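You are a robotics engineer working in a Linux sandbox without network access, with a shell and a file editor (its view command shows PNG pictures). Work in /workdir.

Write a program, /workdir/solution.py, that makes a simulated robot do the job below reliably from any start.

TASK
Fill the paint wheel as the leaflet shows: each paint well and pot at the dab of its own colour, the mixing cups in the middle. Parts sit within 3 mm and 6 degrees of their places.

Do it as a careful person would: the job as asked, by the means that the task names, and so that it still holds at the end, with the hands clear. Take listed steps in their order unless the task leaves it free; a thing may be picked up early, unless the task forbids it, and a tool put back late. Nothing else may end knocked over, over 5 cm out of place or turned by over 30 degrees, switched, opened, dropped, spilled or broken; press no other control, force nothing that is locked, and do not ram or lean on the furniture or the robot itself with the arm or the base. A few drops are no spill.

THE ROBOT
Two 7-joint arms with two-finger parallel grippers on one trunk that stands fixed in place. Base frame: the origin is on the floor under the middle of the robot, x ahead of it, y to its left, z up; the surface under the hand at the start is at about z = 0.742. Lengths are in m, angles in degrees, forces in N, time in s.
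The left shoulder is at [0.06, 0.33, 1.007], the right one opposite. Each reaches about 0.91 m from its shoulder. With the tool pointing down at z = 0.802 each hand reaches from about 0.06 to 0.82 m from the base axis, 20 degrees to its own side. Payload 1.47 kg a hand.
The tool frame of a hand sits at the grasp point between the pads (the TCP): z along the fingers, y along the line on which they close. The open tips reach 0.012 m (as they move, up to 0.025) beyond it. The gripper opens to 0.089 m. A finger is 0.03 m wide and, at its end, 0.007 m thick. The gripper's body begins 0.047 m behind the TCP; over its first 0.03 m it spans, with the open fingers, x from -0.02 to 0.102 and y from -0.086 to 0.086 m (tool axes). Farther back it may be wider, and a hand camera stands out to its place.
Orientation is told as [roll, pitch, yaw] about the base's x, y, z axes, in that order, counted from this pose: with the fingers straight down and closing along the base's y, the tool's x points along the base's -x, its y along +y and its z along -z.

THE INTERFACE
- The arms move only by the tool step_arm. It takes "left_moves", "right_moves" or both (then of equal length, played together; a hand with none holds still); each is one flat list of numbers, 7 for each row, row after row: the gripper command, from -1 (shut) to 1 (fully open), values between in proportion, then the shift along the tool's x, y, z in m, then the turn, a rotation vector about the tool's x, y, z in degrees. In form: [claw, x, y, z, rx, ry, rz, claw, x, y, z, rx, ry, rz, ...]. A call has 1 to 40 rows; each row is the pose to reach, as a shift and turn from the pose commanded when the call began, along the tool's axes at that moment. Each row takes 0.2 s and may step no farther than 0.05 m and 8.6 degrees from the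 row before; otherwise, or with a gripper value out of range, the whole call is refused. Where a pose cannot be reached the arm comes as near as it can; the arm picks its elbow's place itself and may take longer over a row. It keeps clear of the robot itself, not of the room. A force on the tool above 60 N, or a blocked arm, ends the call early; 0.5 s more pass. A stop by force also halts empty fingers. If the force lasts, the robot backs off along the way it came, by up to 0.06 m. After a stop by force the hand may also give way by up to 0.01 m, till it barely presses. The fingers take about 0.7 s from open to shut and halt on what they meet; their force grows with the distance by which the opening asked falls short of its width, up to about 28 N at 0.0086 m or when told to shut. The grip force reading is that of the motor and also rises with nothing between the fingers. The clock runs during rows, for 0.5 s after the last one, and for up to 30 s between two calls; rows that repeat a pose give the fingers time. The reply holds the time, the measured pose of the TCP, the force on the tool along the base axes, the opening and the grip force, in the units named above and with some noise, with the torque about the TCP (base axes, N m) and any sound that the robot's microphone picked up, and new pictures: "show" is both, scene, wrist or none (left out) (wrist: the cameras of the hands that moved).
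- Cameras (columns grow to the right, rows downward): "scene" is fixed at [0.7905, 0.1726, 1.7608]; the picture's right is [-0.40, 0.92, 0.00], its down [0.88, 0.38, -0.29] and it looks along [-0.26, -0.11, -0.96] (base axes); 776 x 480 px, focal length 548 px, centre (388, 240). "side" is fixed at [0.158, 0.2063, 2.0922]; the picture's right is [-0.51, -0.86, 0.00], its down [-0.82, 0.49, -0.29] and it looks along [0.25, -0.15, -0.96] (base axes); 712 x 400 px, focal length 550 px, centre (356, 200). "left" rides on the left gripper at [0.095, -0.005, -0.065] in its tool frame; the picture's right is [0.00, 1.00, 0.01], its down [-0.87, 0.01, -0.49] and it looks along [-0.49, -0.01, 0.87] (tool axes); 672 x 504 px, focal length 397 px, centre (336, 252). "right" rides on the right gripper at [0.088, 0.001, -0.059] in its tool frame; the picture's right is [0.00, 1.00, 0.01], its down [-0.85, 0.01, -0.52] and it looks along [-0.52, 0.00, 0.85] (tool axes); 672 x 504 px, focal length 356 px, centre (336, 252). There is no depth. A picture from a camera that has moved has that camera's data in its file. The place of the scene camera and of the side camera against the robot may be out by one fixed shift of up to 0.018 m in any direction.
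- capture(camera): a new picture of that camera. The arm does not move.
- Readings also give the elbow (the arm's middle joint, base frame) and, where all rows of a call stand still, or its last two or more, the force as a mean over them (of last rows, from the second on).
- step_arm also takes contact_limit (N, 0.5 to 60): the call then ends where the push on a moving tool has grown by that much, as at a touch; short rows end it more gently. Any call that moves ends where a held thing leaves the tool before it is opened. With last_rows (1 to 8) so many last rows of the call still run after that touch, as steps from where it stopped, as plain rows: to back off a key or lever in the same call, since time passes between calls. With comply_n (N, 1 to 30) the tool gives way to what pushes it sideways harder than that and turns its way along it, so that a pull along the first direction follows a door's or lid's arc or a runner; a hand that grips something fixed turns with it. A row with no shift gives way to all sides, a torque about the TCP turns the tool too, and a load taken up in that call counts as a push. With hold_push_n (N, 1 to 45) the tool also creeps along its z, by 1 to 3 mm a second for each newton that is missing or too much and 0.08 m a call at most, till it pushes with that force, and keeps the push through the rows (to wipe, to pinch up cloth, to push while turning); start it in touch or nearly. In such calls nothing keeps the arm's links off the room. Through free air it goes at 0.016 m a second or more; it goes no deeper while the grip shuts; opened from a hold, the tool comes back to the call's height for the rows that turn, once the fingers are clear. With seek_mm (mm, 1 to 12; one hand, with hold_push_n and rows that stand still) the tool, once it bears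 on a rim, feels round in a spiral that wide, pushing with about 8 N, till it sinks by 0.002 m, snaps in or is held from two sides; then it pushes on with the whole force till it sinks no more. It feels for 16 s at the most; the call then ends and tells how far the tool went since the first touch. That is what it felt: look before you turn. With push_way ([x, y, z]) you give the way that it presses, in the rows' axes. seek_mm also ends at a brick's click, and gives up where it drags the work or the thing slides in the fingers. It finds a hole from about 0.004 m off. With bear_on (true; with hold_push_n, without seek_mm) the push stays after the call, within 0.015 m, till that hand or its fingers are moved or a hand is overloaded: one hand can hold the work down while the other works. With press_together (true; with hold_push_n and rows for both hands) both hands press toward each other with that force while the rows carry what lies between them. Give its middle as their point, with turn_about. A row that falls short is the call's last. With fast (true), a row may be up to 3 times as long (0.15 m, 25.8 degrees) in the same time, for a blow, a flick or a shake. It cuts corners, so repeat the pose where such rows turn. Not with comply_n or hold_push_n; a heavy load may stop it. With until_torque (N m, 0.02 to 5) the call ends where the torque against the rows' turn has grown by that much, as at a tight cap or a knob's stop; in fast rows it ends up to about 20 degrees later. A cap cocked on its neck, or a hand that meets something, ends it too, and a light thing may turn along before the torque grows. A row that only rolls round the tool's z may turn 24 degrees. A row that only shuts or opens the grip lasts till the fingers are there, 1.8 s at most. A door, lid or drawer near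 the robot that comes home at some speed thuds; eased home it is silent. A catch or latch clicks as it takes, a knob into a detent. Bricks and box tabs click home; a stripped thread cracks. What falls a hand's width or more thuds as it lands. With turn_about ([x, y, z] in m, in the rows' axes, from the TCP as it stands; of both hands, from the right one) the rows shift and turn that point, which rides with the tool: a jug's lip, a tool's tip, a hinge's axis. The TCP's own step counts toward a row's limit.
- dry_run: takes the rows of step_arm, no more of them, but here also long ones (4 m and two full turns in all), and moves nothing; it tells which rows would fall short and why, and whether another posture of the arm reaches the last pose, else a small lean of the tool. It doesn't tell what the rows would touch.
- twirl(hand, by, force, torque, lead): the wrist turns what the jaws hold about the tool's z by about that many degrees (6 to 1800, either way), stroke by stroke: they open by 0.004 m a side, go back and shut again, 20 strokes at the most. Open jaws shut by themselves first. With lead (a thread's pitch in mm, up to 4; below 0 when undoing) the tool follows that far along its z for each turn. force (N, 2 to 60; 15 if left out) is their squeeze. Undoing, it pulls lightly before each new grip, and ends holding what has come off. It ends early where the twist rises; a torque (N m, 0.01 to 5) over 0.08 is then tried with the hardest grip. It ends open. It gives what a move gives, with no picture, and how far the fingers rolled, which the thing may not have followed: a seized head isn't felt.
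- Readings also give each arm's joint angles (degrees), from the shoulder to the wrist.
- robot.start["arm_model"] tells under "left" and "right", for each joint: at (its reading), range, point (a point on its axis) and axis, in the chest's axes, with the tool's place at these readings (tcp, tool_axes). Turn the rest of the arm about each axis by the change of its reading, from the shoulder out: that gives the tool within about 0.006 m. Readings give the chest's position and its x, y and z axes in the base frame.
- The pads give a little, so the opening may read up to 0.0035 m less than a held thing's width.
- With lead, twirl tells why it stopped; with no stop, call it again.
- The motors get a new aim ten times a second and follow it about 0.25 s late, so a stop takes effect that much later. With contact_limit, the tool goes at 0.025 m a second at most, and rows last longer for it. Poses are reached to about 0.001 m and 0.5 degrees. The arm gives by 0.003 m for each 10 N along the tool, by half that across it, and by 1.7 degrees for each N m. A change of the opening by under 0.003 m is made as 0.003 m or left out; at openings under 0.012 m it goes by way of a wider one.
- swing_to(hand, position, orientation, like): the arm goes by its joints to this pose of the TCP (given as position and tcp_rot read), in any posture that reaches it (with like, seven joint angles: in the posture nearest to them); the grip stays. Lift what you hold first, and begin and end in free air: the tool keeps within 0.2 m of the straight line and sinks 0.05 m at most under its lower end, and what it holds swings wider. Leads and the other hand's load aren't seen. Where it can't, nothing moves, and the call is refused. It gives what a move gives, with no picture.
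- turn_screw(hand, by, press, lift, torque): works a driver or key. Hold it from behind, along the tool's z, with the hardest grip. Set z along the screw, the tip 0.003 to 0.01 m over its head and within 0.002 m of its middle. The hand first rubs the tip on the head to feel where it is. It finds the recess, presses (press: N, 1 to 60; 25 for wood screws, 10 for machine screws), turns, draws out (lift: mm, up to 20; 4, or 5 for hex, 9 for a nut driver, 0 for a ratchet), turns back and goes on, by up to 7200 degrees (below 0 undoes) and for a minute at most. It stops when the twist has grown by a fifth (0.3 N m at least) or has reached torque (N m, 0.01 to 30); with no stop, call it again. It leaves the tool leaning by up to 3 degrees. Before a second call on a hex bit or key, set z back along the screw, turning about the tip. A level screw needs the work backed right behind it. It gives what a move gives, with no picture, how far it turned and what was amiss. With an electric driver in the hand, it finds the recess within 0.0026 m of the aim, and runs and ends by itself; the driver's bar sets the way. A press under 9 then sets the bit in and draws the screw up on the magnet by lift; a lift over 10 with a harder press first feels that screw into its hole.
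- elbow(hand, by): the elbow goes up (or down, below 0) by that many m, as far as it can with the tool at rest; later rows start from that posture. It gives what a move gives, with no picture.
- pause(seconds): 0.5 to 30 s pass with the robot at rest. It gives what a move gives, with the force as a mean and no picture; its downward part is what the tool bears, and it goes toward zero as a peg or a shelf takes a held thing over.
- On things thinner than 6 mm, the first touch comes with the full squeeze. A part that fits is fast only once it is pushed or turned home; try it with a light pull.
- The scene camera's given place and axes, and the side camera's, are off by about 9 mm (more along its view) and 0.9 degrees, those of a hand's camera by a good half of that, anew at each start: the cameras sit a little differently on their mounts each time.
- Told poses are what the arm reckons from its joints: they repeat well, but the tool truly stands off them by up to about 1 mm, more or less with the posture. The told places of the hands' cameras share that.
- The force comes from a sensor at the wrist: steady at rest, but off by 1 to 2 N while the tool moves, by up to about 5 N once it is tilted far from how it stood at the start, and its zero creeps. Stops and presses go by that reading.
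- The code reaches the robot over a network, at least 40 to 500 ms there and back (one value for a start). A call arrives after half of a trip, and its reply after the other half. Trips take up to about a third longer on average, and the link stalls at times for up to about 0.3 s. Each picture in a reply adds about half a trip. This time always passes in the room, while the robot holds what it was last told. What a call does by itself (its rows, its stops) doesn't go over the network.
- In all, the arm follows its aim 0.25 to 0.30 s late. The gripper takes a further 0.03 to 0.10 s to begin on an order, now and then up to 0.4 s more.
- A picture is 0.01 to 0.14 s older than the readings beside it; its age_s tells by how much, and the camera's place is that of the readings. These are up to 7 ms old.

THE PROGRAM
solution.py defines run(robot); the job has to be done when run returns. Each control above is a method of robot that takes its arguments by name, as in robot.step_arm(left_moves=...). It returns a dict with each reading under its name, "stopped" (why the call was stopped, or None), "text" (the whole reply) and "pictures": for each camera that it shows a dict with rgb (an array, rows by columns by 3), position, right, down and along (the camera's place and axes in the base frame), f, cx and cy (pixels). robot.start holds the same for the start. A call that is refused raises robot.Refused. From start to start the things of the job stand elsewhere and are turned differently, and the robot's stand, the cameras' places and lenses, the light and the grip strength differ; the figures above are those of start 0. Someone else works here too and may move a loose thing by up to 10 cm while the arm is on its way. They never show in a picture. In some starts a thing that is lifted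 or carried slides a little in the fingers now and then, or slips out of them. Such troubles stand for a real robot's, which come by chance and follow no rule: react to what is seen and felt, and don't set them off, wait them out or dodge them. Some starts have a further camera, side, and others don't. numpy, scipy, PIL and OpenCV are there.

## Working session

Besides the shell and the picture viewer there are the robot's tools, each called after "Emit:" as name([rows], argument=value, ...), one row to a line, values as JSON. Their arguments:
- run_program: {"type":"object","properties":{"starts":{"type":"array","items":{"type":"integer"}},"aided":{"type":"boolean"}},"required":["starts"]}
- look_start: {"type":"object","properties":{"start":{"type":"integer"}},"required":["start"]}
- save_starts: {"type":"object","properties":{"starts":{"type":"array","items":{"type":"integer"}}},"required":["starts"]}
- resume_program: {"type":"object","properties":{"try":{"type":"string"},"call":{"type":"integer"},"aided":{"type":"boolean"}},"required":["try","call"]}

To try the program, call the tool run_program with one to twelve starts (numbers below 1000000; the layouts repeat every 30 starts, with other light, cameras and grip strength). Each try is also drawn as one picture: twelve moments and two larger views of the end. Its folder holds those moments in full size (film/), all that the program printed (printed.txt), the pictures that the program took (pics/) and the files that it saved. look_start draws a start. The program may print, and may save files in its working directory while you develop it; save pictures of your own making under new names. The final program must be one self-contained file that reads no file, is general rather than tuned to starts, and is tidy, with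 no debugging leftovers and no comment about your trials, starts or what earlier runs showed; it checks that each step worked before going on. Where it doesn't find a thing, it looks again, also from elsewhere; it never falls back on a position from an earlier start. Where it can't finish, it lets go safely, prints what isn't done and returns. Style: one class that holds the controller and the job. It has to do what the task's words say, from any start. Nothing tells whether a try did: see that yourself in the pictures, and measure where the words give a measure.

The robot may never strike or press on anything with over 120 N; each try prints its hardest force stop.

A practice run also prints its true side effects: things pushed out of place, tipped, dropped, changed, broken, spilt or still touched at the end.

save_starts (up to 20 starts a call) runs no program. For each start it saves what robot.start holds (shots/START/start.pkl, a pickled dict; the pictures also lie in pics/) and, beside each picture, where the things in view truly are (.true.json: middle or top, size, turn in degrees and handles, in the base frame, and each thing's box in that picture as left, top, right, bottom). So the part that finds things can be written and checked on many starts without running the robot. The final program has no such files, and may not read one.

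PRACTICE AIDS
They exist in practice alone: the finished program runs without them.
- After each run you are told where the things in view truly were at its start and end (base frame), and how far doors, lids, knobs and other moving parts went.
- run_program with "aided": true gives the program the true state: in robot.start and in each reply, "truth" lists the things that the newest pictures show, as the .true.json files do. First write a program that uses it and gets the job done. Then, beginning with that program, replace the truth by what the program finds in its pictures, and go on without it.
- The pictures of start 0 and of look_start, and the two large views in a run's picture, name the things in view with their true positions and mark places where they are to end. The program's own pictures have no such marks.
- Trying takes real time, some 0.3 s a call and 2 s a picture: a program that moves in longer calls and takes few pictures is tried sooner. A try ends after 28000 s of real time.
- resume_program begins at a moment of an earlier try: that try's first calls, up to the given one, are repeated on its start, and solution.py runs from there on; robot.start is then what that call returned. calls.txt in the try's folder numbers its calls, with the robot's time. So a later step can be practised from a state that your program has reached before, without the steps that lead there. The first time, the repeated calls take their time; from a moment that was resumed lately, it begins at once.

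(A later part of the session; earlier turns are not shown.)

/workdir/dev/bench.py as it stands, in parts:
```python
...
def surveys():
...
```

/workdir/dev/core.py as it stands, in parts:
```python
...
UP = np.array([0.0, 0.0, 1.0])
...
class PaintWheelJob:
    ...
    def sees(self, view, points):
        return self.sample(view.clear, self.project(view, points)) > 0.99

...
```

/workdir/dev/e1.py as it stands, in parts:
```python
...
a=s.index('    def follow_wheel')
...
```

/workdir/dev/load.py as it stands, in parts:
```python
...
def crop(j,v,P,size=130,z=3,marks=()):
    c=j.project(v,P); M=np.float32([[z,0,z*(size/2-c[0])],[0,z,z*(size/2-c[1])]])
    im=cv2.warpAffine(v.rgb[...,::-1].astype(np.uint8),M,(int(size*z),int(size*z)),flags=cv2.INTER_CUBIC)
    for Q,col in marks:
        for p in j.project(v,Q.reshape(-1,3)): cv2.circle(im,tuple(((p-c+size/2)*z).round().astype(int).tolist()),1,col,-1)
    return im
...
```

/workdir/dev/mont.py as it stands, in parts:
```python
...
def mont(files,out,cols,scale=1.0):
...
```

```bash
cd /workdir && cat src/70_job.py; cat dev/debug.py dev/build.sh dev/ed.py
```

```text
    # ------------------------------------------------------------------ taking stock

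    def survey_views(self, hand):
        """Views of a hand's side of the table, taken from above everything on it."""
        self.park(self.other(hand))
        self.jaws[hand] = FULL_OPENING
        for x, y, lean, heading in SURVEY:
            if self.travel(hand, (x, HANDS[hand] * y, self.table + SURVEY_HEIGHT, lean, 0, HANDS[hand] * heading)):
                yield self.look(hand)

    def close_views(self, hand, place, twists, leans=(12,)):
        """Views of a place from near by, one for each twist of the hand that there is room for."""
        self.park(self.other(hand))
        self.jaws[hand] = FULL_OPENING
        outward = self.unit((place - self.shoulder[hand]) * (1, 1, 0))
        lean, distance, swerve = self.combinations(np.arange(0, 49, 6), np.arange(0.23, 0.46, 0.03), (0, -25, 25)).T
        eye, sight = self.camera_in_hand[hand]
        for twist, wanted in zip(twists, np.resize(leans, len(twists))):
            poses = np.column_stack([np.zeros((len(lean), 3)), np.outer(lean, outward[:2]),
                                     self.bearing(outward) + HANDS[hand] * twist + swerve])
            axes = self.tool_axes(poses)
            eyes = place - distance[:, None] * (axes @ sight)
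            poses[:, :3] = eyes - axes @ eye
            room = self.freedom(hand, poses)
            cost = (abs(lean - wanted) / 30 + distance / 0.1 + abs(swerve) / 50
                    + 5 * (self.room_gap(np.linspace(place, eyes, 20)[2:]).min(0) < 0))
            cost[(room.gap < 0.02) | (room.spare < 10)] = np.inf
            if np.isfinite(cost.min()) and self.travel(hand, poses[cost.argmin()]):
                yield self.look(hand)

    def take_stock(self):
        """Measures the wheel, the cameras, the parts and what stands round them."""
        views = [self.new_view(hand, self.robot.start["pictures"][hand]) for hand in HANDS]
        for hand in HANDS:
            self.raise_elbow(hand)
            pose = self.hand_pose(hand)
            self.step(hand, self.line(pose, pose + max(self.table + SURVEY_HEIGHT - pose[2], 0) * LIFT))
        for hand in HANDS:
            views += self.survey_views(hand)
            self.park(hand)
        overviews = [self.look(camera) for camera in self.fixed_cameras]
        if not self.spot_wheel(overviews) and not self.spot_wheel(views):
            return False
        sightings = [each for each in map(self.sight_wheel, overviews + views) if each]
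        if not sightings:
            return False
        self.calibrate(sightings)
        for view in views + overviews:
            self.set_mount(view, self.mount[view.camera])
        self.find_leaflet(views + overviews)
        self.update_parts(views)
        for view in overviews:
            self.align_camera(view)
        if len(self.located()) < len(self.parts):
            self.update_parts(views + overviews)
        masks = [self.unexplained(view) for view in views + overviews]
        self.find_table_bounds(views + overviews, masks)
        self.find_tall_things(views + overviews, masks)
        for hand in HANDS:
            close = self.close_views(hand, self.wheel[0], (-90, 0, 90), (12, 24))
            sightings += [each for each in map(self.sight_wheel, close) if each]
        self.calibrate(sightings)
        return True

    def seated(self):
        return [part for part in self.parts if part.seat]

    def follow_wheel(self, view, hidden=()):
        """Updates where the wheel lies on the table; tells whether the view shows it."""
        mask = view.clear.copy()
        for hull in hidden:
            self.blot(view, mask, hull)
        model, slack = self.wheel_model(self.seated()), (0.002, 0.002, 0.0005, 0.1, 0.1, 1)
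        fit = self.fit([view], model, self.wheel, slack, (0.002, 0.0012, 0.0008), [mask])
        if fit.quality < 0.4 or fit.agreeing < 15:
            match = self.match_dabs(view, self.wheel[0], 0.13,
                                    self.bearing(self.wheel[1][:, 0]) + np.arange(-45, 45.1, 1.5), [self.scale])
            fit = self.fit([view], model, match.pose, slack, (0.005, 0.003, 0.002, 0.0008), [mask])
            if fit.quality < 0.4 or fit.agreeing < 60:
                return False
        self.wheel = np.r_[fit.pose[0][:2], self.wheel[0][2]], self.turn(self.bearing(fit.pose[1][:, 0]) * UP)
        for part in self.seated():
            part.pose = self.seated_pose(part.seat)
        return True

    def sits_in(self, view, seat):
        """Whether the view shows a part lying flat in this seat."""
        pose = self.seated_pose(seat)
        fit = self.fit([view], self.rim_model(seat.kind), pose, (0.002, 0.002, 0.002, 4, 4, 3), (0.002, 0.001, 0.0008))
        return fit.quality > 0.55 and self.fills(seat, fit.pose)

    def fills(self, seat, pose):
        return np.linalg.norm(pose[0] - self.seated_pose(seat)[0]) < 0.0025 and self.tilt(pose[1]) < 4

    def nearer_hand(self, place):
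        return min(HANDS, key=lambda hand: np.linalg.norm(place - self.shoulder[hand]))

    @staticmethod
    def lose(part, place):
        part.pose, part.seat, part.lost_at = None, None, place

    def look_round(self, part, place, count):
        """Looks for a part from so many sides of a place at most, however it may lie there."""
        place, views = np.r_[place[:2], self.table + 0.025], []
        twists = (0, 100, -100, 50, -50, 145, -145)[:count]
        for view in self.close_views(self.nearer_hand(place), place, twists, (24, 12, 12, 0, 0)):
            views.append(view)
            self.follow_wheel(view)
            if len(views) in (3, 5) and self.place_by(views, part, place):
                return
        if len(views) not in (0, 3, 5):
            self.place_by(views, part, place)

    def place_by(self, views, part, place):
        """Takes a lost part's pose from views of the place round it; tells whether they show it."""
        self.update_parts(views, place[:2] - 0.15, place[:2] + 0.15)
        upright, part.pose = part.pose, None
        part.pose = self.find_tumbled(views, part, upright[0] if upright else place) or upright
        for seat in self.seats:
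            if part.pose and seat.name == part.name and self.fills(seat, part.pose):
                part.seat, part.pose = seat, self.seated_pose(seat)
        return bool(part.pose)

    def search(self, part):
        """Looks for a lost part: where it was last, then from afar, then all over the table from near by."""
        last = self.wheel[0] if part.lost_at is None else part.lost_at
        self.look_round(part, last, 7)
        if not part.pose:
            for hand in HANDS:
                self.park(hand)
            self.update_parts([self.look(camera) for camera in self.fixed_cameras])
        places = self.sheet((0.41, -0.44), (0.9, 0.45), self.table, 0.22).reshape(-1, 3)
        for place in sorted(places[self.room_gap(places) > 0], key=lambda place: np.linalg.norm(place - last)):
            if not part.pose:
                self.look_round(part, place, 3)

    # ------------------------------------------------------------------ moving a part

    def still_there(self, hand, part):
        """Whether the hand's camera shows the part; its pose and its neighbours' are updated."""
        view, top = self.look(hand), part.pose[0]
        if not self.on_table(part):
            fit = self.fit([view], self.rim_model(part.kind), part.pose, (0.002, 0.002, 0.0005, 1, 1, 3))
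            part.pose = fit.pose
            return fit.quality > 0.5
        return any(each is part for each in self.update_parts([view], top[:2] - 0.13, top[:2] + 0.13))

    def take(self, move):
        """Picks the move's part up; tells whether the hand holds it."""
        hand, part, before = move.hand, move.part, move.part.pose
        if not self.park(self.other(hand)):
            return False
        self.jaws[hand] = move.width + 0.004 + np.clip(move.take_room, 0.002, 0.012)
        if not self.travel(hand, move.take + HOVER * LIFT):
            return False
        if not self.still_there(hand, part):
            self.lose(part, before[0])
            return False
        shift = part.pose[0] - before[0]
        turn = self.wrap(self.bearing(part.pose[1][:, 0]) - self.bearing(before[1][:, 0]), 180) * (part.kind == "well")
        if np.linalg.norm(shift) > 0.005 or abs(turn) > 5:
            return False
        swivel = self.turn(turn * UP)
        move.take = self.pose_from(part.pose[0] + swivel @ (move.take[:3] - before[0]),
                                   swivel @ self.tool_axes(move.take), move.take[5])
        if (self.step(hand, self.line(self.hand_pose(hand), move.take + 0.025 * LIFT, 0.6))
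                and self.step(hand, self.line(self.hand_pose(hand), move.take, 0.1), contact_limit=5)):
            self.set_jaws(hand, move.width - SQUEEZE)
        place, axes = self.tool(hand)
        move.origin, move.hold = part.pose, ((part.pose[0] - place) @ axes * (1, 0, 1), axes.T @ part.pose[1])
        move.seen = move.hold[0]
        self.lose(part, place)
        if self.holds(move):
            self.held_pose(self.look(hand), move, 0.001, 0.0002)
        else:
            self.set_jaws(hand, max(move.width, self.reading[hand + "_opening"]) + 0.004)
        self.rise(hand)
        return self.holds(move)

    def holds(self, move):
        return self.jaws[move.hand] < move.width and -0.005 < self.reading[move.hand + "_opening"] - move.width < 0.003

    def rise(self, hand):
        pose = self.hand_pose(hand)
        self.step(hand, pose + np.outer((0.004, 0.011, 0.022, 0.042, HOVER, HOVER), LIFT))

    def held_pose(self, view, move, level, downward):
        """Where the held part is, if it may have shifted about that far since the hand's camera last showed it."""
        place, axes = self.tool(move.hand)
        before, rotation = place + axes @ move.seen, axes @ move.hold[1]
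        model = self.edge_model(move.part.kind, (before, rotation), view.place)
        ray, across = self.unit(before - view.place), self.unit(np.cross(axes[:, 1], UP))
        leeway = np.diag((level, level, downward)) ** 2
        doubt = np.linalg.inv(leeway + 0.0003 ** 2 * np.eye(3) + 0.003 ** 2 * np.outer(ray, ray))
        starts = np.vstack([np.outer((0, 0.7, 1.4, 2.1, 2.8), -downward * UP), np.outer((-2, -1, 1, 2), level * across)])
        fits = [self.fit([view], model, (before + start, rotation), (0.0002,) * 3 + (0.1,) * 3, (0.0012, 0.0008),
                         [np.ones_like(view.clear)]) for start in starts]
        shifts = np.array([fit.pose[0] - before for fit in fits])
        shift = shifts[np.argmax([fit.quality for fit in fits] - 0.02 * (shifts @ doubt * shifts).sum(1))]
        move.seen = move.seen + shift @ axes
        move.hold = move.hold[0] + leeway @ doubt @ shift @ axes, move.hold[1]
        return place + axes @ move.hold[0], rotation

    def aim(self, move, held):
        """The hand pose that brings the held part from its present pose to the move's target."""
        place, axes = self.tool(move.hand)
        target = self.seated_pose(move.seat) if move.seat else move.target
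        correction = self.levelling(held[1])
        if move.part.kind == "well":
            yaw = self.bearing(target[1][:, 0]) - self.bearing(correction @ held[1][:, 0])
            correction = self.turn(self.wrap(yaw, 180) * UP) @ correction
        return self.pose_from(target[0] + correction @ (place - held[0]), correction @ axes,
                              self.hand_pose(move.hand)[5])

    def lower(self, move):
        """Carries the held part over its target, looks, and lowers it; tells whether it came all the way down."""
        hand = move.hand
        for height in (HOVER, 2.5 * HOVER):
            if not self.travel(hand, move.leave + height * LIFT) or not self.holds(move):
                return False
            view = self.look(hand)
            held = self.held_pose(view, move, 0.0003, 0.0025)
            if not move.seat or self.follow_wheel(view, [self.hull(move.part.kind, held, 0.002)]):
                break
        move.leave = self.aim(move, held)
        above = move.leave + HOVER * LIFT
        if np.linalg.norm((above - self.hand_pose(hand)) / ROW) > 1 and not self.travel(hand, above):
            return False
        if self.step(hand, self.line(self.hand_pose(hand), move.leave + 0.02 * LIFT, 0.6)):
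            self.step(hand, move.leave + np.outer(np.r_[0.016, 0.012, 0.009:-0.002:-0.0015], LIFT), contact_limit=8)
        if move.seat and 0.0022 < self.tool(hand)[0][2] - move.leave[2] < 0.009:
            self.step(hand, self.hand_pose(hand)[None], hold_push_n=4, seek_mm=3,
                      push_way=(-UP @ self.tool(hand)[1]).tolist())
        return self.tool(hand)[0][2] - move.leave[2] < (0.003 if move.seat else 0.007)

    def let_go(self, hand):
        """Lowers whatever the hand holds till it bears on something, and leaves it there."""
        if self.reading[hand + "_opening"] > self.jaws[hand] + 0.002:
            pose = self.hand_pose(hand)
            self.step(hand, self.line(pose, pose + (self.table + 0.028 - pose[2]) * LIFT, 0.3), contact_limit=5)
            self.set_jaws(hand, self.reading[hand + "_opening"] + 0.005)
            self.rise(hand)

    def put(self, move):
        """Sets the held part down at the move's target, or else where it came from, and looks where it is."""
        hand, part = move.hand, move.part
        for attempt in range(5):
            if attempt == 3:
                move.seat, move.target, move.leave, move.leave_room = None, move.origin, move.take, move.take_room
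            down = self.lower(move)
            part.lost_at = self.tool(hand)[0]
            if down:
                self.set_jaws(hand, move.width + 0.003 + np.clip(move.leave_room, 0.001, 0.006))
            if part.lost_at[2] < move.leave[2] + HOVER / 2:
                self.rise(hand)
            if not self.holds(move):
                break
        self.let_go(hand)
        if down:
            view = self.look(hand)
            if not move.seat:
                self.update_parts([view], move.target[0][:2] - 0.05, move.target[0][:2] + 0.05)
                return
            part.seat, part.pose = move.seat, self.seated_pose(move.seat)
            self.follow_wheel(view)
            if not self.sits_in(view, move.seat):
                self.lose(part, part.pose[0])

    # ------------------------------------------------------------------ the job

    def fill(self, seat):
        """Works on a seat till its part sits in it, or can't be brought there."""
        for _ in range(10):
            if any(part.seat is seat for part in self.parts):
                return
            loose = [part for part in self.parts if part.name == seat.name and not part.seat]
            for part in loose:
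                if not part.pose:
                    self.search(part)
            if any(part.seat for part in loose):
                continue
            moves = [self.plan_move(part, seat) for part in loose if part.pose]
            move = min(moves, key=lambda move: move.cost, default=None)
            if not move or np.isinf(move.cost):
                return
            if self.take(move):
                self.put(move)

    def inspect(self):
        """Looks over the wheel, and counts any part as lost that no view shows in its seat."""
        doubtful = self.seated()
        for view in self.close_views(self.nearer_hand(self.wheel[0]), self.wheel[0] + 0.06 * UP, (0, 90, -90), (24, 12, 12)):
            self.follow_wheel(view)
            doubtful = [part for part in doubtful if not self.sits_in(view, part.seat)]
            if not doubtful:
                break
        for part in doubtful:
            self.lose(part, part.pose[0])

    def fill_wheel(self):
        for _ in range(3):
            for name in sum(LEAFLET_STEPS, ()):
                seats = [seat for seat in self.seats if seat.name == name]
                for seat in sorted(seats, key=lambda seat: -self.seated_pose(seat)[0][0]):
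                    self.fill(seat)
            self.inspect()
            if len(self.seated()) == len(self.seats):
                return

    def run(self):
        try:
            if self.take_stock():
                self.fill_wheel()
            else:
                print("The paint wheel wasn't found.")
        except self.robot.Refused as refusal:
            print(f"A move was refused: {refusal}")
        for hand in HANDS:
            with suppress(self.robot.Refused):
                self.let_go(hand)
                self.park(hand)
        missing = [f"{part.name} {part.kind}" for part in self.parts if not part.seat]
        print("Not done: " + ", ".join(missing) + "." if missing else "The paint wheel is filled.")


def run(robot):
    PaintWheelJob(robot).run()


# ---- development appendix
import pickle, time, traceback
class Dev(PaintWheelJob):
    def __init__(s, robot):
        s.f=open('log.txt','w'); s.fits=[]; s.shots=[]; s.reading=robot.start; s.events=[]; np.set_printoptions(suppress=True,precision=3,linewidth=220)
        super().__init__(robot)
        if NO_SIDE and int(abs(robot.start['left_position'][0])*1e4)%2: s.fixed_cameras=['scene']; s.ev('noside')
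    def log(s,*a): print('%.0f'%s.reading['time'],*a,file=s.f,flush=True)
    def ev(s,t): s.events.append('%.0f:%s'%(s.reading['time'],t)); s.log('!!',t)
    def state(s): return pickle.dumps({k:v for k,v in vars(s).items() if k in('mount','cast','table','scale','wheel','leaflet','front','walls','parts','seats','jaws','fixed_cameras')})
    def look(s,camera):
        o=s.robot.capture(camera=camera); p=dict(o['pictures'][camera]); v=s.new_view(camera,p)
        p['rgb']=cv2.imencode('.png',np.asarray(p['rgb']))[1]
        s.shots.append(dict(cam=camera,pic=p,last={k:x for k,x in s.reading.items() if k not in('pictures','arm_model')},state=s.state(),truth=o.get('truth'),tag=traceback.extract_stack()[-2].name))
        s.log('  look',len(s.shots)-1,camera); return v
    def step(s,hand,poses,**k):
        ok=super().step(hand,poses,**k); r=s.reading
        if k or not ok: s.log('  step',hand,list(k)[:1],'err',((s.tool(hand)[0]-poses[-1,:3])*1000).round(1),'F',r[hand+'_ft_force'],r[hand+'_opening'],(r['stopped'] or '')[:60])
        if 'seek_mm' in k: s.ev('seek%.0f'%((s.tool(hand)[0]-poses[-1,:3])[2]*1000)); s.log('  ',r['text'].split('time:')[0][:300].replace('\n',' '))
        if 'left the tool' in (r['stopped'] or ''): s.ev('SLIP'); s.log(r['stopped'][:20],len(poses),s.tool(hand)[0])
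        elif not ok and not k: s.ev('SHORT'); s.log(poses[-1],r['text'])
        return ok
    def set_jaws(s,hand,o): super().set_jaws(hand,o); s.log('  jaws %.4f'%o,s.reading[hand+'_opening'],s.reading[hand+'_finger_force'],s.reading[hand+'_ft_force'])
    def route(s,hand,a,b):
        t=time.process_time(); r=super().route(hand,a,b); t=time.process_time()-t
        if r is None: s.ev('noroute'); s.log(hand,a,b,vars(s.freedom(hand,np.array([a,b]))))
        elif t>.5: s.log('  route',len(r),'%.1fs'%t)
        return r
    def plan_move(s,part,seat):
        t=time.process_time(); m=super().plan_move(part,seat)
        s.log('plan',part.name,m.hand,'cost %.1f'%m.cost,'seat' if m.seat else 'STAGE',m.take,m.leave,'w %.4f room %.4f %.4f'%(m.width,m.take_room,m.leave_room),'%.1fs'%(time.process_time()-t))
        if np.isinf(m.cost): s.ev('noplan '+part.name)
        return m
    def take(s,m):
        r=super().take(m)
        if not r: s.ev(('moved ' if m.part.pose else 'notake ')+m.part.name)
        elif not m.seat: s.ev('stage '+m.part.name)
        return r
    def lower(s,m):
        r=super().lower(m)
        if not r and s.holds(m): s.ev('high '+m.part.name)
        return r
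    def put(s,m):
        super().put(m)
        if m.seat and not m.part.seat: s.ev('NOTSEATED')
    def find_tumbled(s,views,part,place):
        t=time.process_time(); r=super().find_tumbled(views,part,place); s.log('tumbled',part.name,place,r and r[0],'%.1fs'%(time.process_time()-t))
        s.ev('found z%.0f t%.0f'%((r[0][2]-s.table)*1000,s.tilt(r[1])) if r else 'notfound'); return r
    def inspect(s):
        n=len(s.seated()); super().inspect()
        if len(s.seated())<n: s.ev('INSPECT %d'%(n-len(s.seated())))
    def search(s,part,*a): s.ev('search '+part.name); return super().search(part,*a)
    def fit(s,*a,**k): s.lastfit=super().fit(*a,**k); s.fits.append(s.lastfit); return s.lastfit
    def held_pose(s,view,m,*a):
        part=m.part; s.fits=[]; h=m.hold; s.shots[-1]['held']=pickle.dumps((part,m)); r=super().held_pose(view,m,*a); f=s.lastfit
        d=(m.hold[0]-h[0])*1000; a=Rotation.from_matrix(m.hold[1]@h[1].T).as_rotvec(degrees=True)
        s.log('  held q%.2f'%s.fits[0].quality,'best %.2f'%max(x.quality for x in s.fits),d.round(1),a.round(1))
        if r is None: s.ev('noheld '+part.name)
        elif np.linalg.norm(d)>2.2 or np.linalg.norm(a)>4: s.ev('slid%.0f'%np.linalg.norm(d))
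        return r
    def follow_wheel(s,view,*a):
        w=s.wheel; r=super().follow_wheel(view,*a); f=s.lastfit
        s.log('  wheel q%.2f n%d'%(f.quality,f.agreeing),((f.pose[0]-w[0])*1000).round(1),Rotation.from_matrix(f.pose[1]@w[1].T).as_rotvec(degrees=True).round(2))
        if not r and a: s.ev('nowheel')
        elif np.linalg.norm(s.wheel[0]-w[0])>.003: s.ev('wheelmoved')
        return r
    def sits_in(s,view,seat):
        r=super().sits_in(view,seat); f=s.lastfit
        s.log('  sits',seat.name,r,'q%.2f'%f.quality,((f.pose[0]-s.seated_pose(seat)[0])*1000).round(1),'%.1f'%s.tilt(f.pose[1])); return r
    def take_stock(s):
        r=super().take_stock()
        s.log('stock',s.wheel[0],s.bearing(s.wheel[1][:,0]),s.table,s.scale,len(s.located()),s.walls,s.leaflet[0])
        if len(s.located())<19: s.ev('located %d'%len(s.located()))
        return r

def run(robot):
    j=Dev(robot)
    try: j.run()
    finally:
        print('; '.join(j.events)[:700], 'cpu %.0f'%time.process_time())
        pickle.dump({'shots':j.shots,'start':robot.start,'tall':None if j.tall is None else j.tall.astype(np.float16),'state':j.state()},open('data.pkl','wb'))
NO_SIDE=False; REF=True
#!/bin/sh
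cd /workdir && cat src/*.py dev/debug.py > solution.py && python3 -c "import solution" && wc -l src/*.py | tail -1
import glob
def sub(a,b,n=1):
    hits=[f for f in glob.glob('/workdir/src/*.py')+['/workdir/dev/debug.py'] if a in open(f).read()]
    assert len(hits)==1,(hits,a); s=open(hits[0]).read(); assert s.count(a)==n,(s.count(a),a); open(hits[0],'w').write(s.replace(a,b))
def method(name,text):
    """replace a whole method (with its decorator)"""
    import re
    for f in glob.glob('/workdir/src/*.py'):
        s=open(f).read(); m=re.search(r'(    @staticmethod\n)?    def %s\(.*?\n\n(?=    def |    @|    # --|\ndef |\Z)'%name,s,re.S)
        if m: open(f,'w').write(s[:m.start()]+(text.strip('\n')+'\n\n' if text else '')+s[m.end():]); return
    raise KeyError(name)
```

```bash
cd /workdir && cat dev/load.py dev/bench.py dev/t14.py dev/t15.py; ls runs | tail -40; tail -40 runs/015_start26/log.txt; tail -20 runs/015_start26/calls.txt
```

```text
import sys,glob,pickle,types,time; sys.path.insert(0,'/workdir/dev')
import numpy as np,cv2
from geo import truth; from mont import mont
open('/workdir/dev/core.py','w').write(''.join(open(f).read() for f in sorted(glob.glob('/workdir/src/*.py'))))
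from core import *
np.set_printoptions(suppress=True,linewidth=200,precision=3)
def job_for(start): return PaintWheelJob(types.SimpleNamespace(start=start))
def shots(run):
    D=pickle.load(open(f'/workdir/runs/{run}/data.pkl','rb')); return D,job_for(D['start'])
def view(j,s): j.reading=s['last']; return j.new_view(s['cam'],s['pic'])
def cal(run):
    d,V=pickle.load(open(f'/workdir/runs/{run}/cal.pkl','rb')); j=job_for(d['robot'].start); vars(j).update(d); return j,V
def run_(name):
    d=sorted(glob.glob(f'/workdir/runs/{name}' if 'start' in str(name) else f'/workdir/runs/*_start{name}'))[-1]
    D=pickle.load(open(d+'/data.pkl','rb')); D['dir']=d; return D
def at(D,i,final=False):
    s=D['shots'][i]; j=job_for(D['start']); vars(j).update(pickle.loads(s['state']))
    if final: vars(j).update({k:v for k,v in pickle.loads(D['shots'][final]['state']).items()})
    if D['tall'] is not None and j.front: j.tall=D['tall'].astype(float)
    j.reading=s['last']; return j,j.new_view(s['cam'],dict(s['pic'],rgb=cv2.imdecode(s['pic']['rgb'],-1)))
def pic(D,i): 
    im=cv2.imdecode(D['shots'][i]['pic']['rgb'],-1)[...,::-1].copy(); cv2.putText(im,str(i),(5,25),0,.9,(0,255,255),2); return im
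def crop(j,v,P,size=130,z=3,marks=()):
    c=j.project(v,P); M=np.float32([[z,0,z*(size/2-c[0])],[0,z,z*(size/2-c[1])]])
    im=cv2.warpAffine(v.rgb[...,::-1].astype(np.uint8),M,(int(size*z),int(size*z)),flags=cv2.INTER_CUBIC)
    for Q,col in marks:
        for p in j.project(v,Q.reshape(-1,3)): cv2.circle(im,tuple(((p-c+size/2)*z).round().astype(int).tolist()),1,col,-1)
    return im
def rim(j,kind,pose): return pose[0]+j.rim_model(kind)[:2]@pose[1].T
import re
def looks_before(D,pat):
    out=[];last=None
    for l in open(D['dir']+'/log.txt'):
        m=re.search(r'look (\d+)',l)
        if m: last=int(m.group(1))
        if re.search(pat,l) and last not in out: out.append(last)
    return out
def held(D,i):
    j,v=at(D,i);p,m=pickle.loads(D['shots'][i]['held']);pl,ax=j.tool(m.hand);return j,v,p,m,(pl+ax@m.hold[0],ax@m.hold[1])
def edges(j,v,k,pose): return pose[0]+j.edge_model(k,pose,v.place)[0]@pose[1].T
def tru(D,i,name):
    t=D['shots'][i]['truth'] or []
    t=[x for x in (t['things'] if isinstance(t,dict) else t) if x['name'].startswith(name)]
    return t[0] if t else None
def tumble_cases(D):
    last=None; seq=[]
    for l in open(D['dir']+'/log.txt'):
        m=re.search(r'look (\d+)',l)
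        if m:
            i=int(m.group(1)); seq=(seq if len(seq)<7 else [])+[i] if D['shots'][i]['tag']=='close_views' else []
        m=re.search(r'tumbled ([a-z ]+) \[([^\]]*)\]',l)
        if m: yield m.group(1),np.array(m.group(2).split(),float),list(seq)
from load import *
import inspect,textwrap,core,os
def surveys():
    if not os.path.exists('/tmp/surveys.pkl'):
        out=[]
        for d in sorted(glob.glob('/workdir/runs/01[1-9]_*')+glob.glob('/workdir/runs/02*')):
            st=int(d.split('start')[1])
            if any(o[0]==st for o in out): continue
            D=run_(os.path.basename(d)); n=max(i for i in range(14) if D['shots'][i]['cam'] in('scene','side'))+1
            D['shots']=D['shots'][:n]+[D['shots'][n]]; out.append((st,D,n))
        pickle.dump(out,open('/tmp/surveys.pkl','wb'))
    for st,D,n in pickle.load(open('/tmp/surveys.pkl','rb')):
        j=at(D,n)[0]; r=j.reading; j.reading=D['start']; V=[j.new_view(h,D['start']['pictures'][h]) for h in HANDS]; j.reading=r
        yield st,j,V+[at(D,i,final=n)[1] for i in range(n)]
def patch(name,*pairs):
    src=textwrap.dedent(inspect.getsource(getattr(PaintWheelJob,name)))
    for a,b in pairs: assert a in src,a; src=src.replace(a,b)
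    ns=vars(core); exec(src,ns); setattr(PaintWheelJob,name,ns[name])
if __name__=='__main__':
    exec(sys.argv[1])
    tot=np.zeros((2,2),int); fp=[]; low=[]; err=[]
    for st,j,V in surveys():
        known=np.array([p.pose[0][:2] for p in j.located()]+[t['centre'][:2] for n,t in truth(st).items() if 'base' not in n and min(np.linalg.norm(p.pose[0][:2]-t['centre'][:2]) for p in j.located())>.02])
        for p in j.parts: p.pose=None
        hits=np.zeros(len(known),int); f=0
        for v in V:
            F=j.parts_in(v,SPACE_LOW,SPACE_HIGH); vis=j.sees(v,np.c_[known,np.full(len(known),j.table+.02)])
            d=cdist(known,np.array([x.pose[0][:2] for x in F]+[[9,9]])); h=d.min(1)<.008; k=int(v.camera not in HANDS)
            tot[k]+=h.sum(),vis.sum(); hits+=h*(1-k); f+=(d.min(0)[:-1]>=.008).sum()
        fp.append(int(f)); low.append(int(hits.min()))
    print(sys.argv[2],tot.tolist(),'min',low,'fp',sum(fp),fp)
from load import *
ims=[]
for st in sys.argv[1:]:
    D=run_(st); i=20; j,v=at(D,i)
    for k in range(16):
        if D['shots'][k]['cam'] in('scene',):
            jj,vv=at(D,k,final=i); im=pic(D,k); break
    G=j.sheet((.3,-.66),(1.1,.66),j.table,.0018); top=j.sample(vv.rgb,j.project(vv,G))[...,::-1].astype(np.uint8).copy()
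    if j.tall is not None:
        H=(j.tall<0).sum(2)*CELL; Hs=j.sample(np.float32(H),((G[...,:2]-SPACE_LOW)/CELL)[...,::-1])
        for h,c in ((.02,(0,0,255)),(.08,(0,255,255)),(.14,(0,255,0)),(.2,(255,0,0))):
            cs,_=cv2.findContours(np.uint8(Hs>h),cv2.RETR_LIST,cv2.CHAIN_APPROX_NONE); cv2.drawContours(top,cs,-1,c,1)
    top=top[::-1,::-1].copy(); cv2.putText(top,st,(5,25),0,.9,(0,255,255),2); ims.append(top)
mont(ims,'/workdir/view/a.png',2)
from load import *
for st,name in ((2,'scarlet'),(2,'lemon yellow'),(8,'ochre')):
    D=run_(st); j,v=at(D,19); p=[p for p in j.parts if p.name==name][0]; seat=[s for s in j.seats if s.name==name][0]
    for tall in (j.tall,None):
        T=j.tall; j.tall=tall; m=j.plan_move(p,seat); j.tall=T
        mm,r=j.arm_balls(m.hand,j.posture(m.hand,m.take[None])); g=(j.room_gap(mm)-r)[0]
        print(st,name,m.hand,'%.1f'%m.cost,bool(m.seat),m.take,m.width,j.freedom(m.hand,m.take[None],True).spare,g.min().round(3),g.argmin())
006_start27
006_start8
007_start0
008_start8
009_start1
010_start1
011_start0
011_start3
011_start4
011_start5
011_start6
011_start7
012_start0
012_start19
012_start20
012_start4
012_start6
012_start7
013_start11
013_start17
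013_start2
013_start21
013_start4
013_start8
014_start10
014_start12
014_start13
014_start14
014_start15
014_start16
014_start18
014_start9
015_start22
015_start23
015_start24
015_start25
015_start26
015_start27
015_start28
015_start29
682   sits scarlet True q1.00 [0.1 0.3 0.6] 0.4
682   sits orange True q1.00 [-0.6 -0.   0.7] 0.7
682   sits ochre True q1.00 [-0.8 -0.3  0.6] 0.5
682   sits lemon yellow True q1.00 [-0.2 -0.2  1.1] 0.9
682   sits lamp black True q0.97 [-0.3 -0.1  0.2] 0.4
682   sits pale grey True q1.00 [ 0.  -0.1  1. ] 0.9
682   sits umber True q1.00 [0.  0.1 0.8] 1.3
682   sits turquoise True q1.00 [0.4 0.2 0.6] 0.5
682   sits ultramarine True q1.00 [ 0.2 -0.2  0.4] 0.3
682   sits violet True q1.00 [-0.2  0.3  0.4] 0.4
682   sits rose True q1.00 [0.  0.3 0.6] 0.3
682   sits sky blue True q0.97 [ 0.3 -0.3  0. ] 0.3
682   sits mint green True q0.95 [ 0.  -0.1  0.1] 0.8
682   sits crimson True q1.00 [-0.5 -0.4 -0.1] 0.4
682   sits sand True q0.96 [ 0.2 -0.  -0.2] 0.3
682   sits mixing True q0.90 [-0.1  0.4 -0.1] 0.1
682   sits mixing True q1.00 [ 0.3  0.  -0.4] 0.3
682   sits mixing True q0.93 [-0.  -0.2 -0. ] 0.3
682 plan sap green left cost inf seat [  0.694   0.256   0.748  76.377 -48.497  56.785] [  0.642   0.034   0.782   6.395 -12.454 117.181] w 0.0286 room 0.0000 -0.0005 0.1s
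682 !! noplan sap green
684   look 102 right
684   wheel q0.74 n271 [-0.3 -0.   0.1] [-0.   -0.    0.02]
684   sits scarlet True q1.00 [0.1 0.3 0.5] 0.5
684   sits orange True q0.90 [-0.8  0.2  0.8] 1.2
684   sits ochre True q1.00 [-0.7 -0.3  0.6] 0.4
684   sits lemon yellow True q1.00 [-0.2 -0.2  1.1] 0.7
684   sits lamp black True q1.00 [-0.3 -0.1  0.2] 0.6
684   sits pale grey True q1.00 [-0.  -0.1  1. ] 1.0
684   sits umber True q0.97 [0.  0.1 0.8] 0.9
684   sits turquoise True q1.00 [0.4 0.1 0.6] 0.8
684   sits ultramarine True q1.00 [ 0.2 -0.2  0.4] 0.5
684   sits violet True q1.00 [-0.2  0.3  0.4] 0.3
684   sits rose True q1.00 [0.1 0.4 0.7] 0.5
684   sits sky blue True q0.95 [ 0.3 -0.4  0.1] 0.0
684   sits mint green True q0.92 [ 0.  -0.1  0.2] 0.4
684   sits crimson True q0.97 [-0.5 -0.4 -0.2] 0.6
684   sits sand True q1.00 [ 0.1 -0.1 -0.1] 0.5
684   sits mixing True q0.95 [-0.1  0.4 -0.1] 0.2
684   sits mixing True q1.00 [ 0.4  0.  -0.3] 0.1
684   sits mixing True q0.95 [ 0.  -0.3  0.2] 0.8
402 661.1 s capture
403 662.2 s step_arm
404 664.3 s step_arm
405 666.0 s step_arm
406 666.1 s capture
407 668.0 s step_arm
408 670.8 s step_arm
409 670.9 s capture
410 672.8 s step_arm
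411 675.5 s step_arm
412 676.7 s step_arm
413 678.5 s step_arm
414 678.6 s capture
415 680.9 s step_arm
416 681.0 s capture
417 682.2 s step_arm
418 682.3 s capture
419 683.6 s step_arm
420 683.7 s capture
421 686.8 s step_arm
```

Emit:
look_start(start=2)

```text
time: 0.0
left_position: [0.4209, 0.1923, 1.0777]
left_tcp_rot: [0.0, 0.0, 0.0]
left_ft_force: [0.0, 0.0, 0.0]
left_moment: [0.0, 0.0, 0.0]
left_opening: 0.0887
left_finger_force: 0.2
left_joint angles: [72.4, -25.4, -40.9, 116.4, -16.4, 83.6, -143.7]
left_elbow: [0.0661, 0.4259, 1.2889]
right_position: [0.5255, -0.3083, 1.012]
right_tcp_rot: [-0.1, 0.1, 0.0]
right_ft_force: [0.0, 0.0, 0.0]
right_moment: [0.0, 0.0, 0.0]
right_opening: 0.0887
right_finger_force: 0.0
right_joint angles: [99.0, -35.6, -78.1, 109.7, -35.2, 80.9, -150.0]
right_elbow: [0.1362, -0.482, 1.2519]
chest position: [-0.0001, -0.0, 1.007]
chest axes: [[1.0, -0.0001, 0.0], [0.0001, 1.0, 0.0], [0.0, 0.0, 1.0]]
pictures: runs/016_start2/pics/000_scene.png, runs/016_start2/pics/000_right.png, runs/016_start2/pics/000_left.png, runs/016_start2/pics/000_side.png
```

View /workdir/runs/016_start2/pics/000_scene.png

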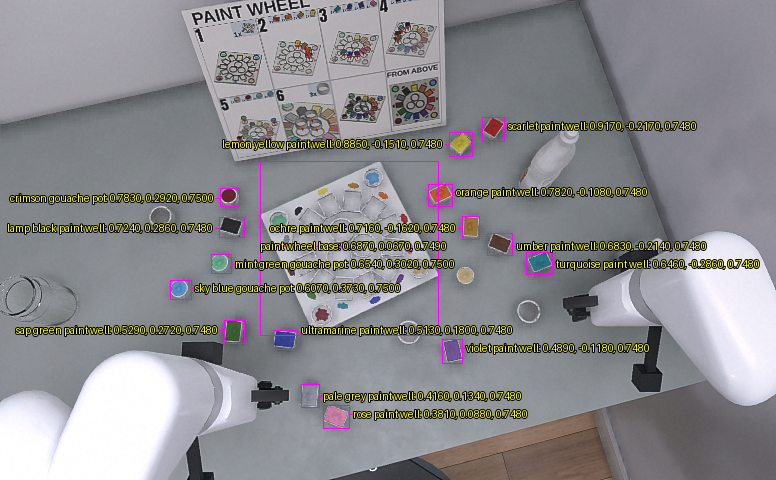

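```bash
cd /workdir/dev && python3 t14.py 2 8 && python3 t15.py
```

```text
Traceback (most recent call last):
  File "/workdir/dev/t14.py", line 4, in <module>
    D=run_(st); i=20; j,v=at(D,i)
  File "/workdir/dev/load.py", line 15, in run_
    D=pickle.load(open(d+'/data.pkl','rb')); D['dir']=d; return D
                  ~~~~^^^^^^^^^^^^^^^^^^^^
FileNotFoundError: [Errno 2] No such file or directory: '/workdir/runs/016_start2/data.pkl'
```

View /workdir/view/a.png

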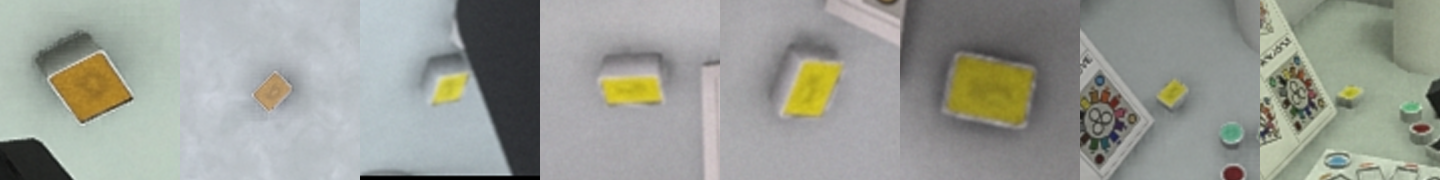

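```bash
cd /workdir/dev && python3 - <<'E'
s=open('load.py').read()
s=s.replace("""d=sorted(glob.glob(f'/workdir/runs/{name}' if 'start' in str(name) else f'/workdir/runs/*_start{name}'))[-1]""","""d=sorted(glob.glob(f'/workdir/runs/{name}/data.pkl' if 'start' in str(name) else f'/workdir/runs/*_start{name}/data.pkl'))[-1][:-9]""")
open('load.py','w').write(s)
E
python3 t14.py 2 8 && python3 t15.py
```

```text
2 scarlet left inf True [  0.923  -0.222   0.776  11.399  -8.129 144.503] 0.028013058839667686 [-246.012] 0.012 2
2 scarlet right 9.6 True [ 0.907 -0.22   0.776 41.603 14.328 19.003] 0.0448208941434683 [3.641] -0.049 7
2 lemon yellow right 11.9 False [ 0.879 -0.153  0.776 34.597  5.312  8.733] 0.0448208941434683 [6.184] 0.02 0
2 lemon yellow right 8.9 False [ 0.874 -0.163  0.776 34.395 33.482 44.234] 0.03735074511955692 [9.403] -0.041 7
8 ochre left inf True [  0.931   0.259   0.768  13.603  -3.32  166.285] 0.02883706128556542 [-96.658] -0.029 12
8 ochre left 7.4 True [  0.91    0.264   0.769  42.748 -10.433 -13.715] 0.02883706128556542 [6.045] -0.042 5
```

View /workdir/view/a.png

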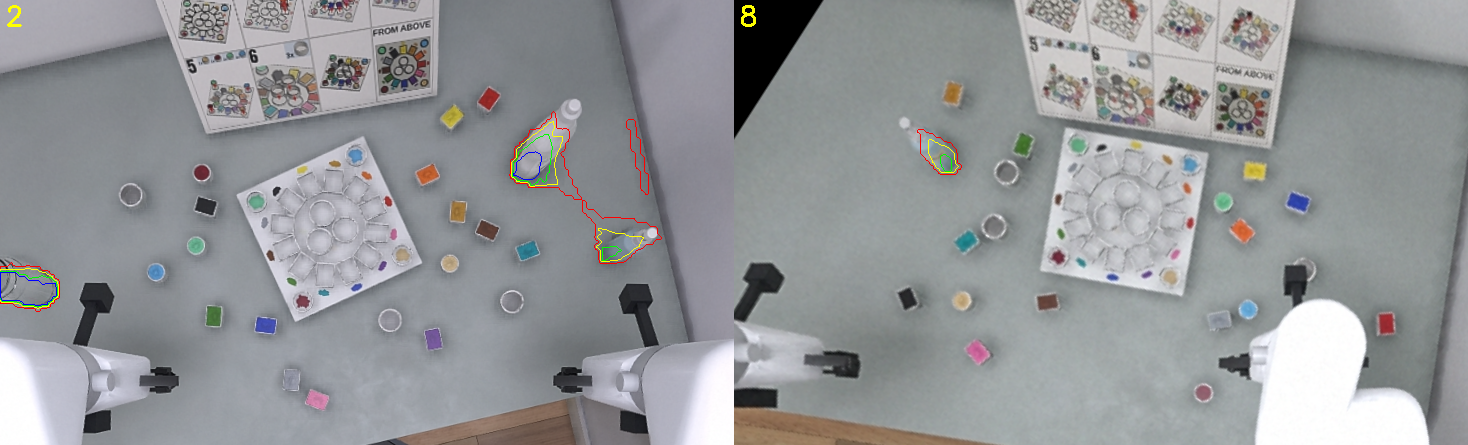

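```bash
cd /workdir/dev && cat > t16.py <<'E'
from bench import *
ims=[]
for st,j,V in surveys():
    if st not in (2,8): continue
    P={2:(.80,-.29,.12),8:(.79,.275,.07)}[st]; P=np.array(P)+j.table*UP
    for v in V:
        if j.sees(v,P):
            d=np.linalg.norm(P-v.place); size=v.focal/d*(.32 if st==2 else .2)
            ims.append(cv2.resize(crop(j,v,P,size,300/size),(300,300)))
mont(ims,'/workdir/view/a.png',5)
E
python3 t16.py; grep -n "plan\|stock" ../runs/013_start2/log.txt | head; grep -n "plan\|stock" ../runs/013_start8/log.txt | head -5
```

```text
19:122 stock [0.687 0.067 0.75 ] -65.1131653406978 0.7390680153403573 0.9337686279889229 19 [(array([-0.233,  0.972,  0.   ]), np.float64(0.6840000000000012)), (array([-0.972, -0.233,  0.   ]), np.float64(1.0840000000000014))] [0.898 0.083 0.74 ]
20:122 plan scarlet left cost inf seat [  0.923  -0.222   0.776  11.399  -8.129 144.503] [  0.718  -0.001   0.786  -5.892  12.7   -65.113] w 0.0280 room 0.0000 0.0000 0.0s
21:122 !! noplan scarlet
22:122 plan orange right cost 1.4 seat [ 0.781 -0.108  0.776 18.876  9.208 26.005] [ 0.755  0.018  0.787 12.079 17.178 54.887] w 0.0374 room 0.0283 0.0060 0.0s
36:144 plan ochre right cost 5.0 STAGE [ 0.715 -0.162  0.772 -0.008 -0.006 83.851] [ 0.56  -0.16   0.772  0.     0.    29.336] w 0.0374 room 0.0203 0.0257 1.2s
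48:164 plan ochre left cost 2.2 seat [  0.561  -0.164   0.776  10.306 -18.297 -60.588] [ 0.773  0.06   0.787 20.916 -1.871 -5.112] w 0.0280 room 0.0170 0.0033 0.0s
62:190 plan lemon yellow right cost 9.3 seat [  0.877  -0.15    0.776  39.363  -7.132 -10.267] [ 0.759  0.096  0.786 19.763 34.777 60.392] w 0.0448 room 0.0183 0.0042 1.2s
78:227 plan lemon yellow right cost 8.7 seat [ 0.879 -0.153  0.775 40.943 -4.194 -6.006] [ 0.759  0.097  0.786 19.814 34.747 60.306] w 0.0448 room 0.0153 0.0042 1.3s
94:270 plan lemon yellow right cost 9.0 seat [ 0.882 -0.155  0.776 39.606 -1.718  0.943] [ 0.759  0.097  0.786 19.867 34.717 60.22 ] w 0.0448 room 0.0125 0.0042 1.3s
111:313 plan lemon yellow right cost 8.7 seat [ 0.884 -0.158  0.775 39.78   1.595  5.475] [ 0.759  0.097  0.786 19.806 34.752 60.32 ] w 0.0448 room 0.0093 0.0042 1.3s
19:128 stock [ 0.719 -0.042  0.744] -99.85726430767573 0.7323784861502506 0.961235376185514 19 [(array([0.139, 0.99 , 0.   ]), np.float64(0.532000000000001)), (array([-0.99 ,  0.139,  0.   ]), np.float64(1.0600000000000014))] [ 0.867 -0.098  0.732]
20:128 plan scarlet right cost 1.0 seat [ 0.521 -0.507  0.765 -0.001  0.001 94.527] [ 0.704 -0.127  0.777  0.     0.    -9.857] w 0.0384 room 0.0255 0.0063 0.0s
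37:163 plan orange right cost 0.8 seat [  0.683  -0.252   0.766   4.952  -4.948 -44.991] [ 0.748 -0.124  0.778  6.576  2.399 20.042] w 0.0384 room 0.0085 0.0063 0.0s
54:190 plan ochre left cost inf seat [  0.931   0.259   0.768  13.603  -3.32  166.285] [  0.777  -0.093   0.78  -10.716   9.01  -40.057] w 0.0288 room 0.0000 0.0000 0.0s
55:190 !! noplan ochre
```

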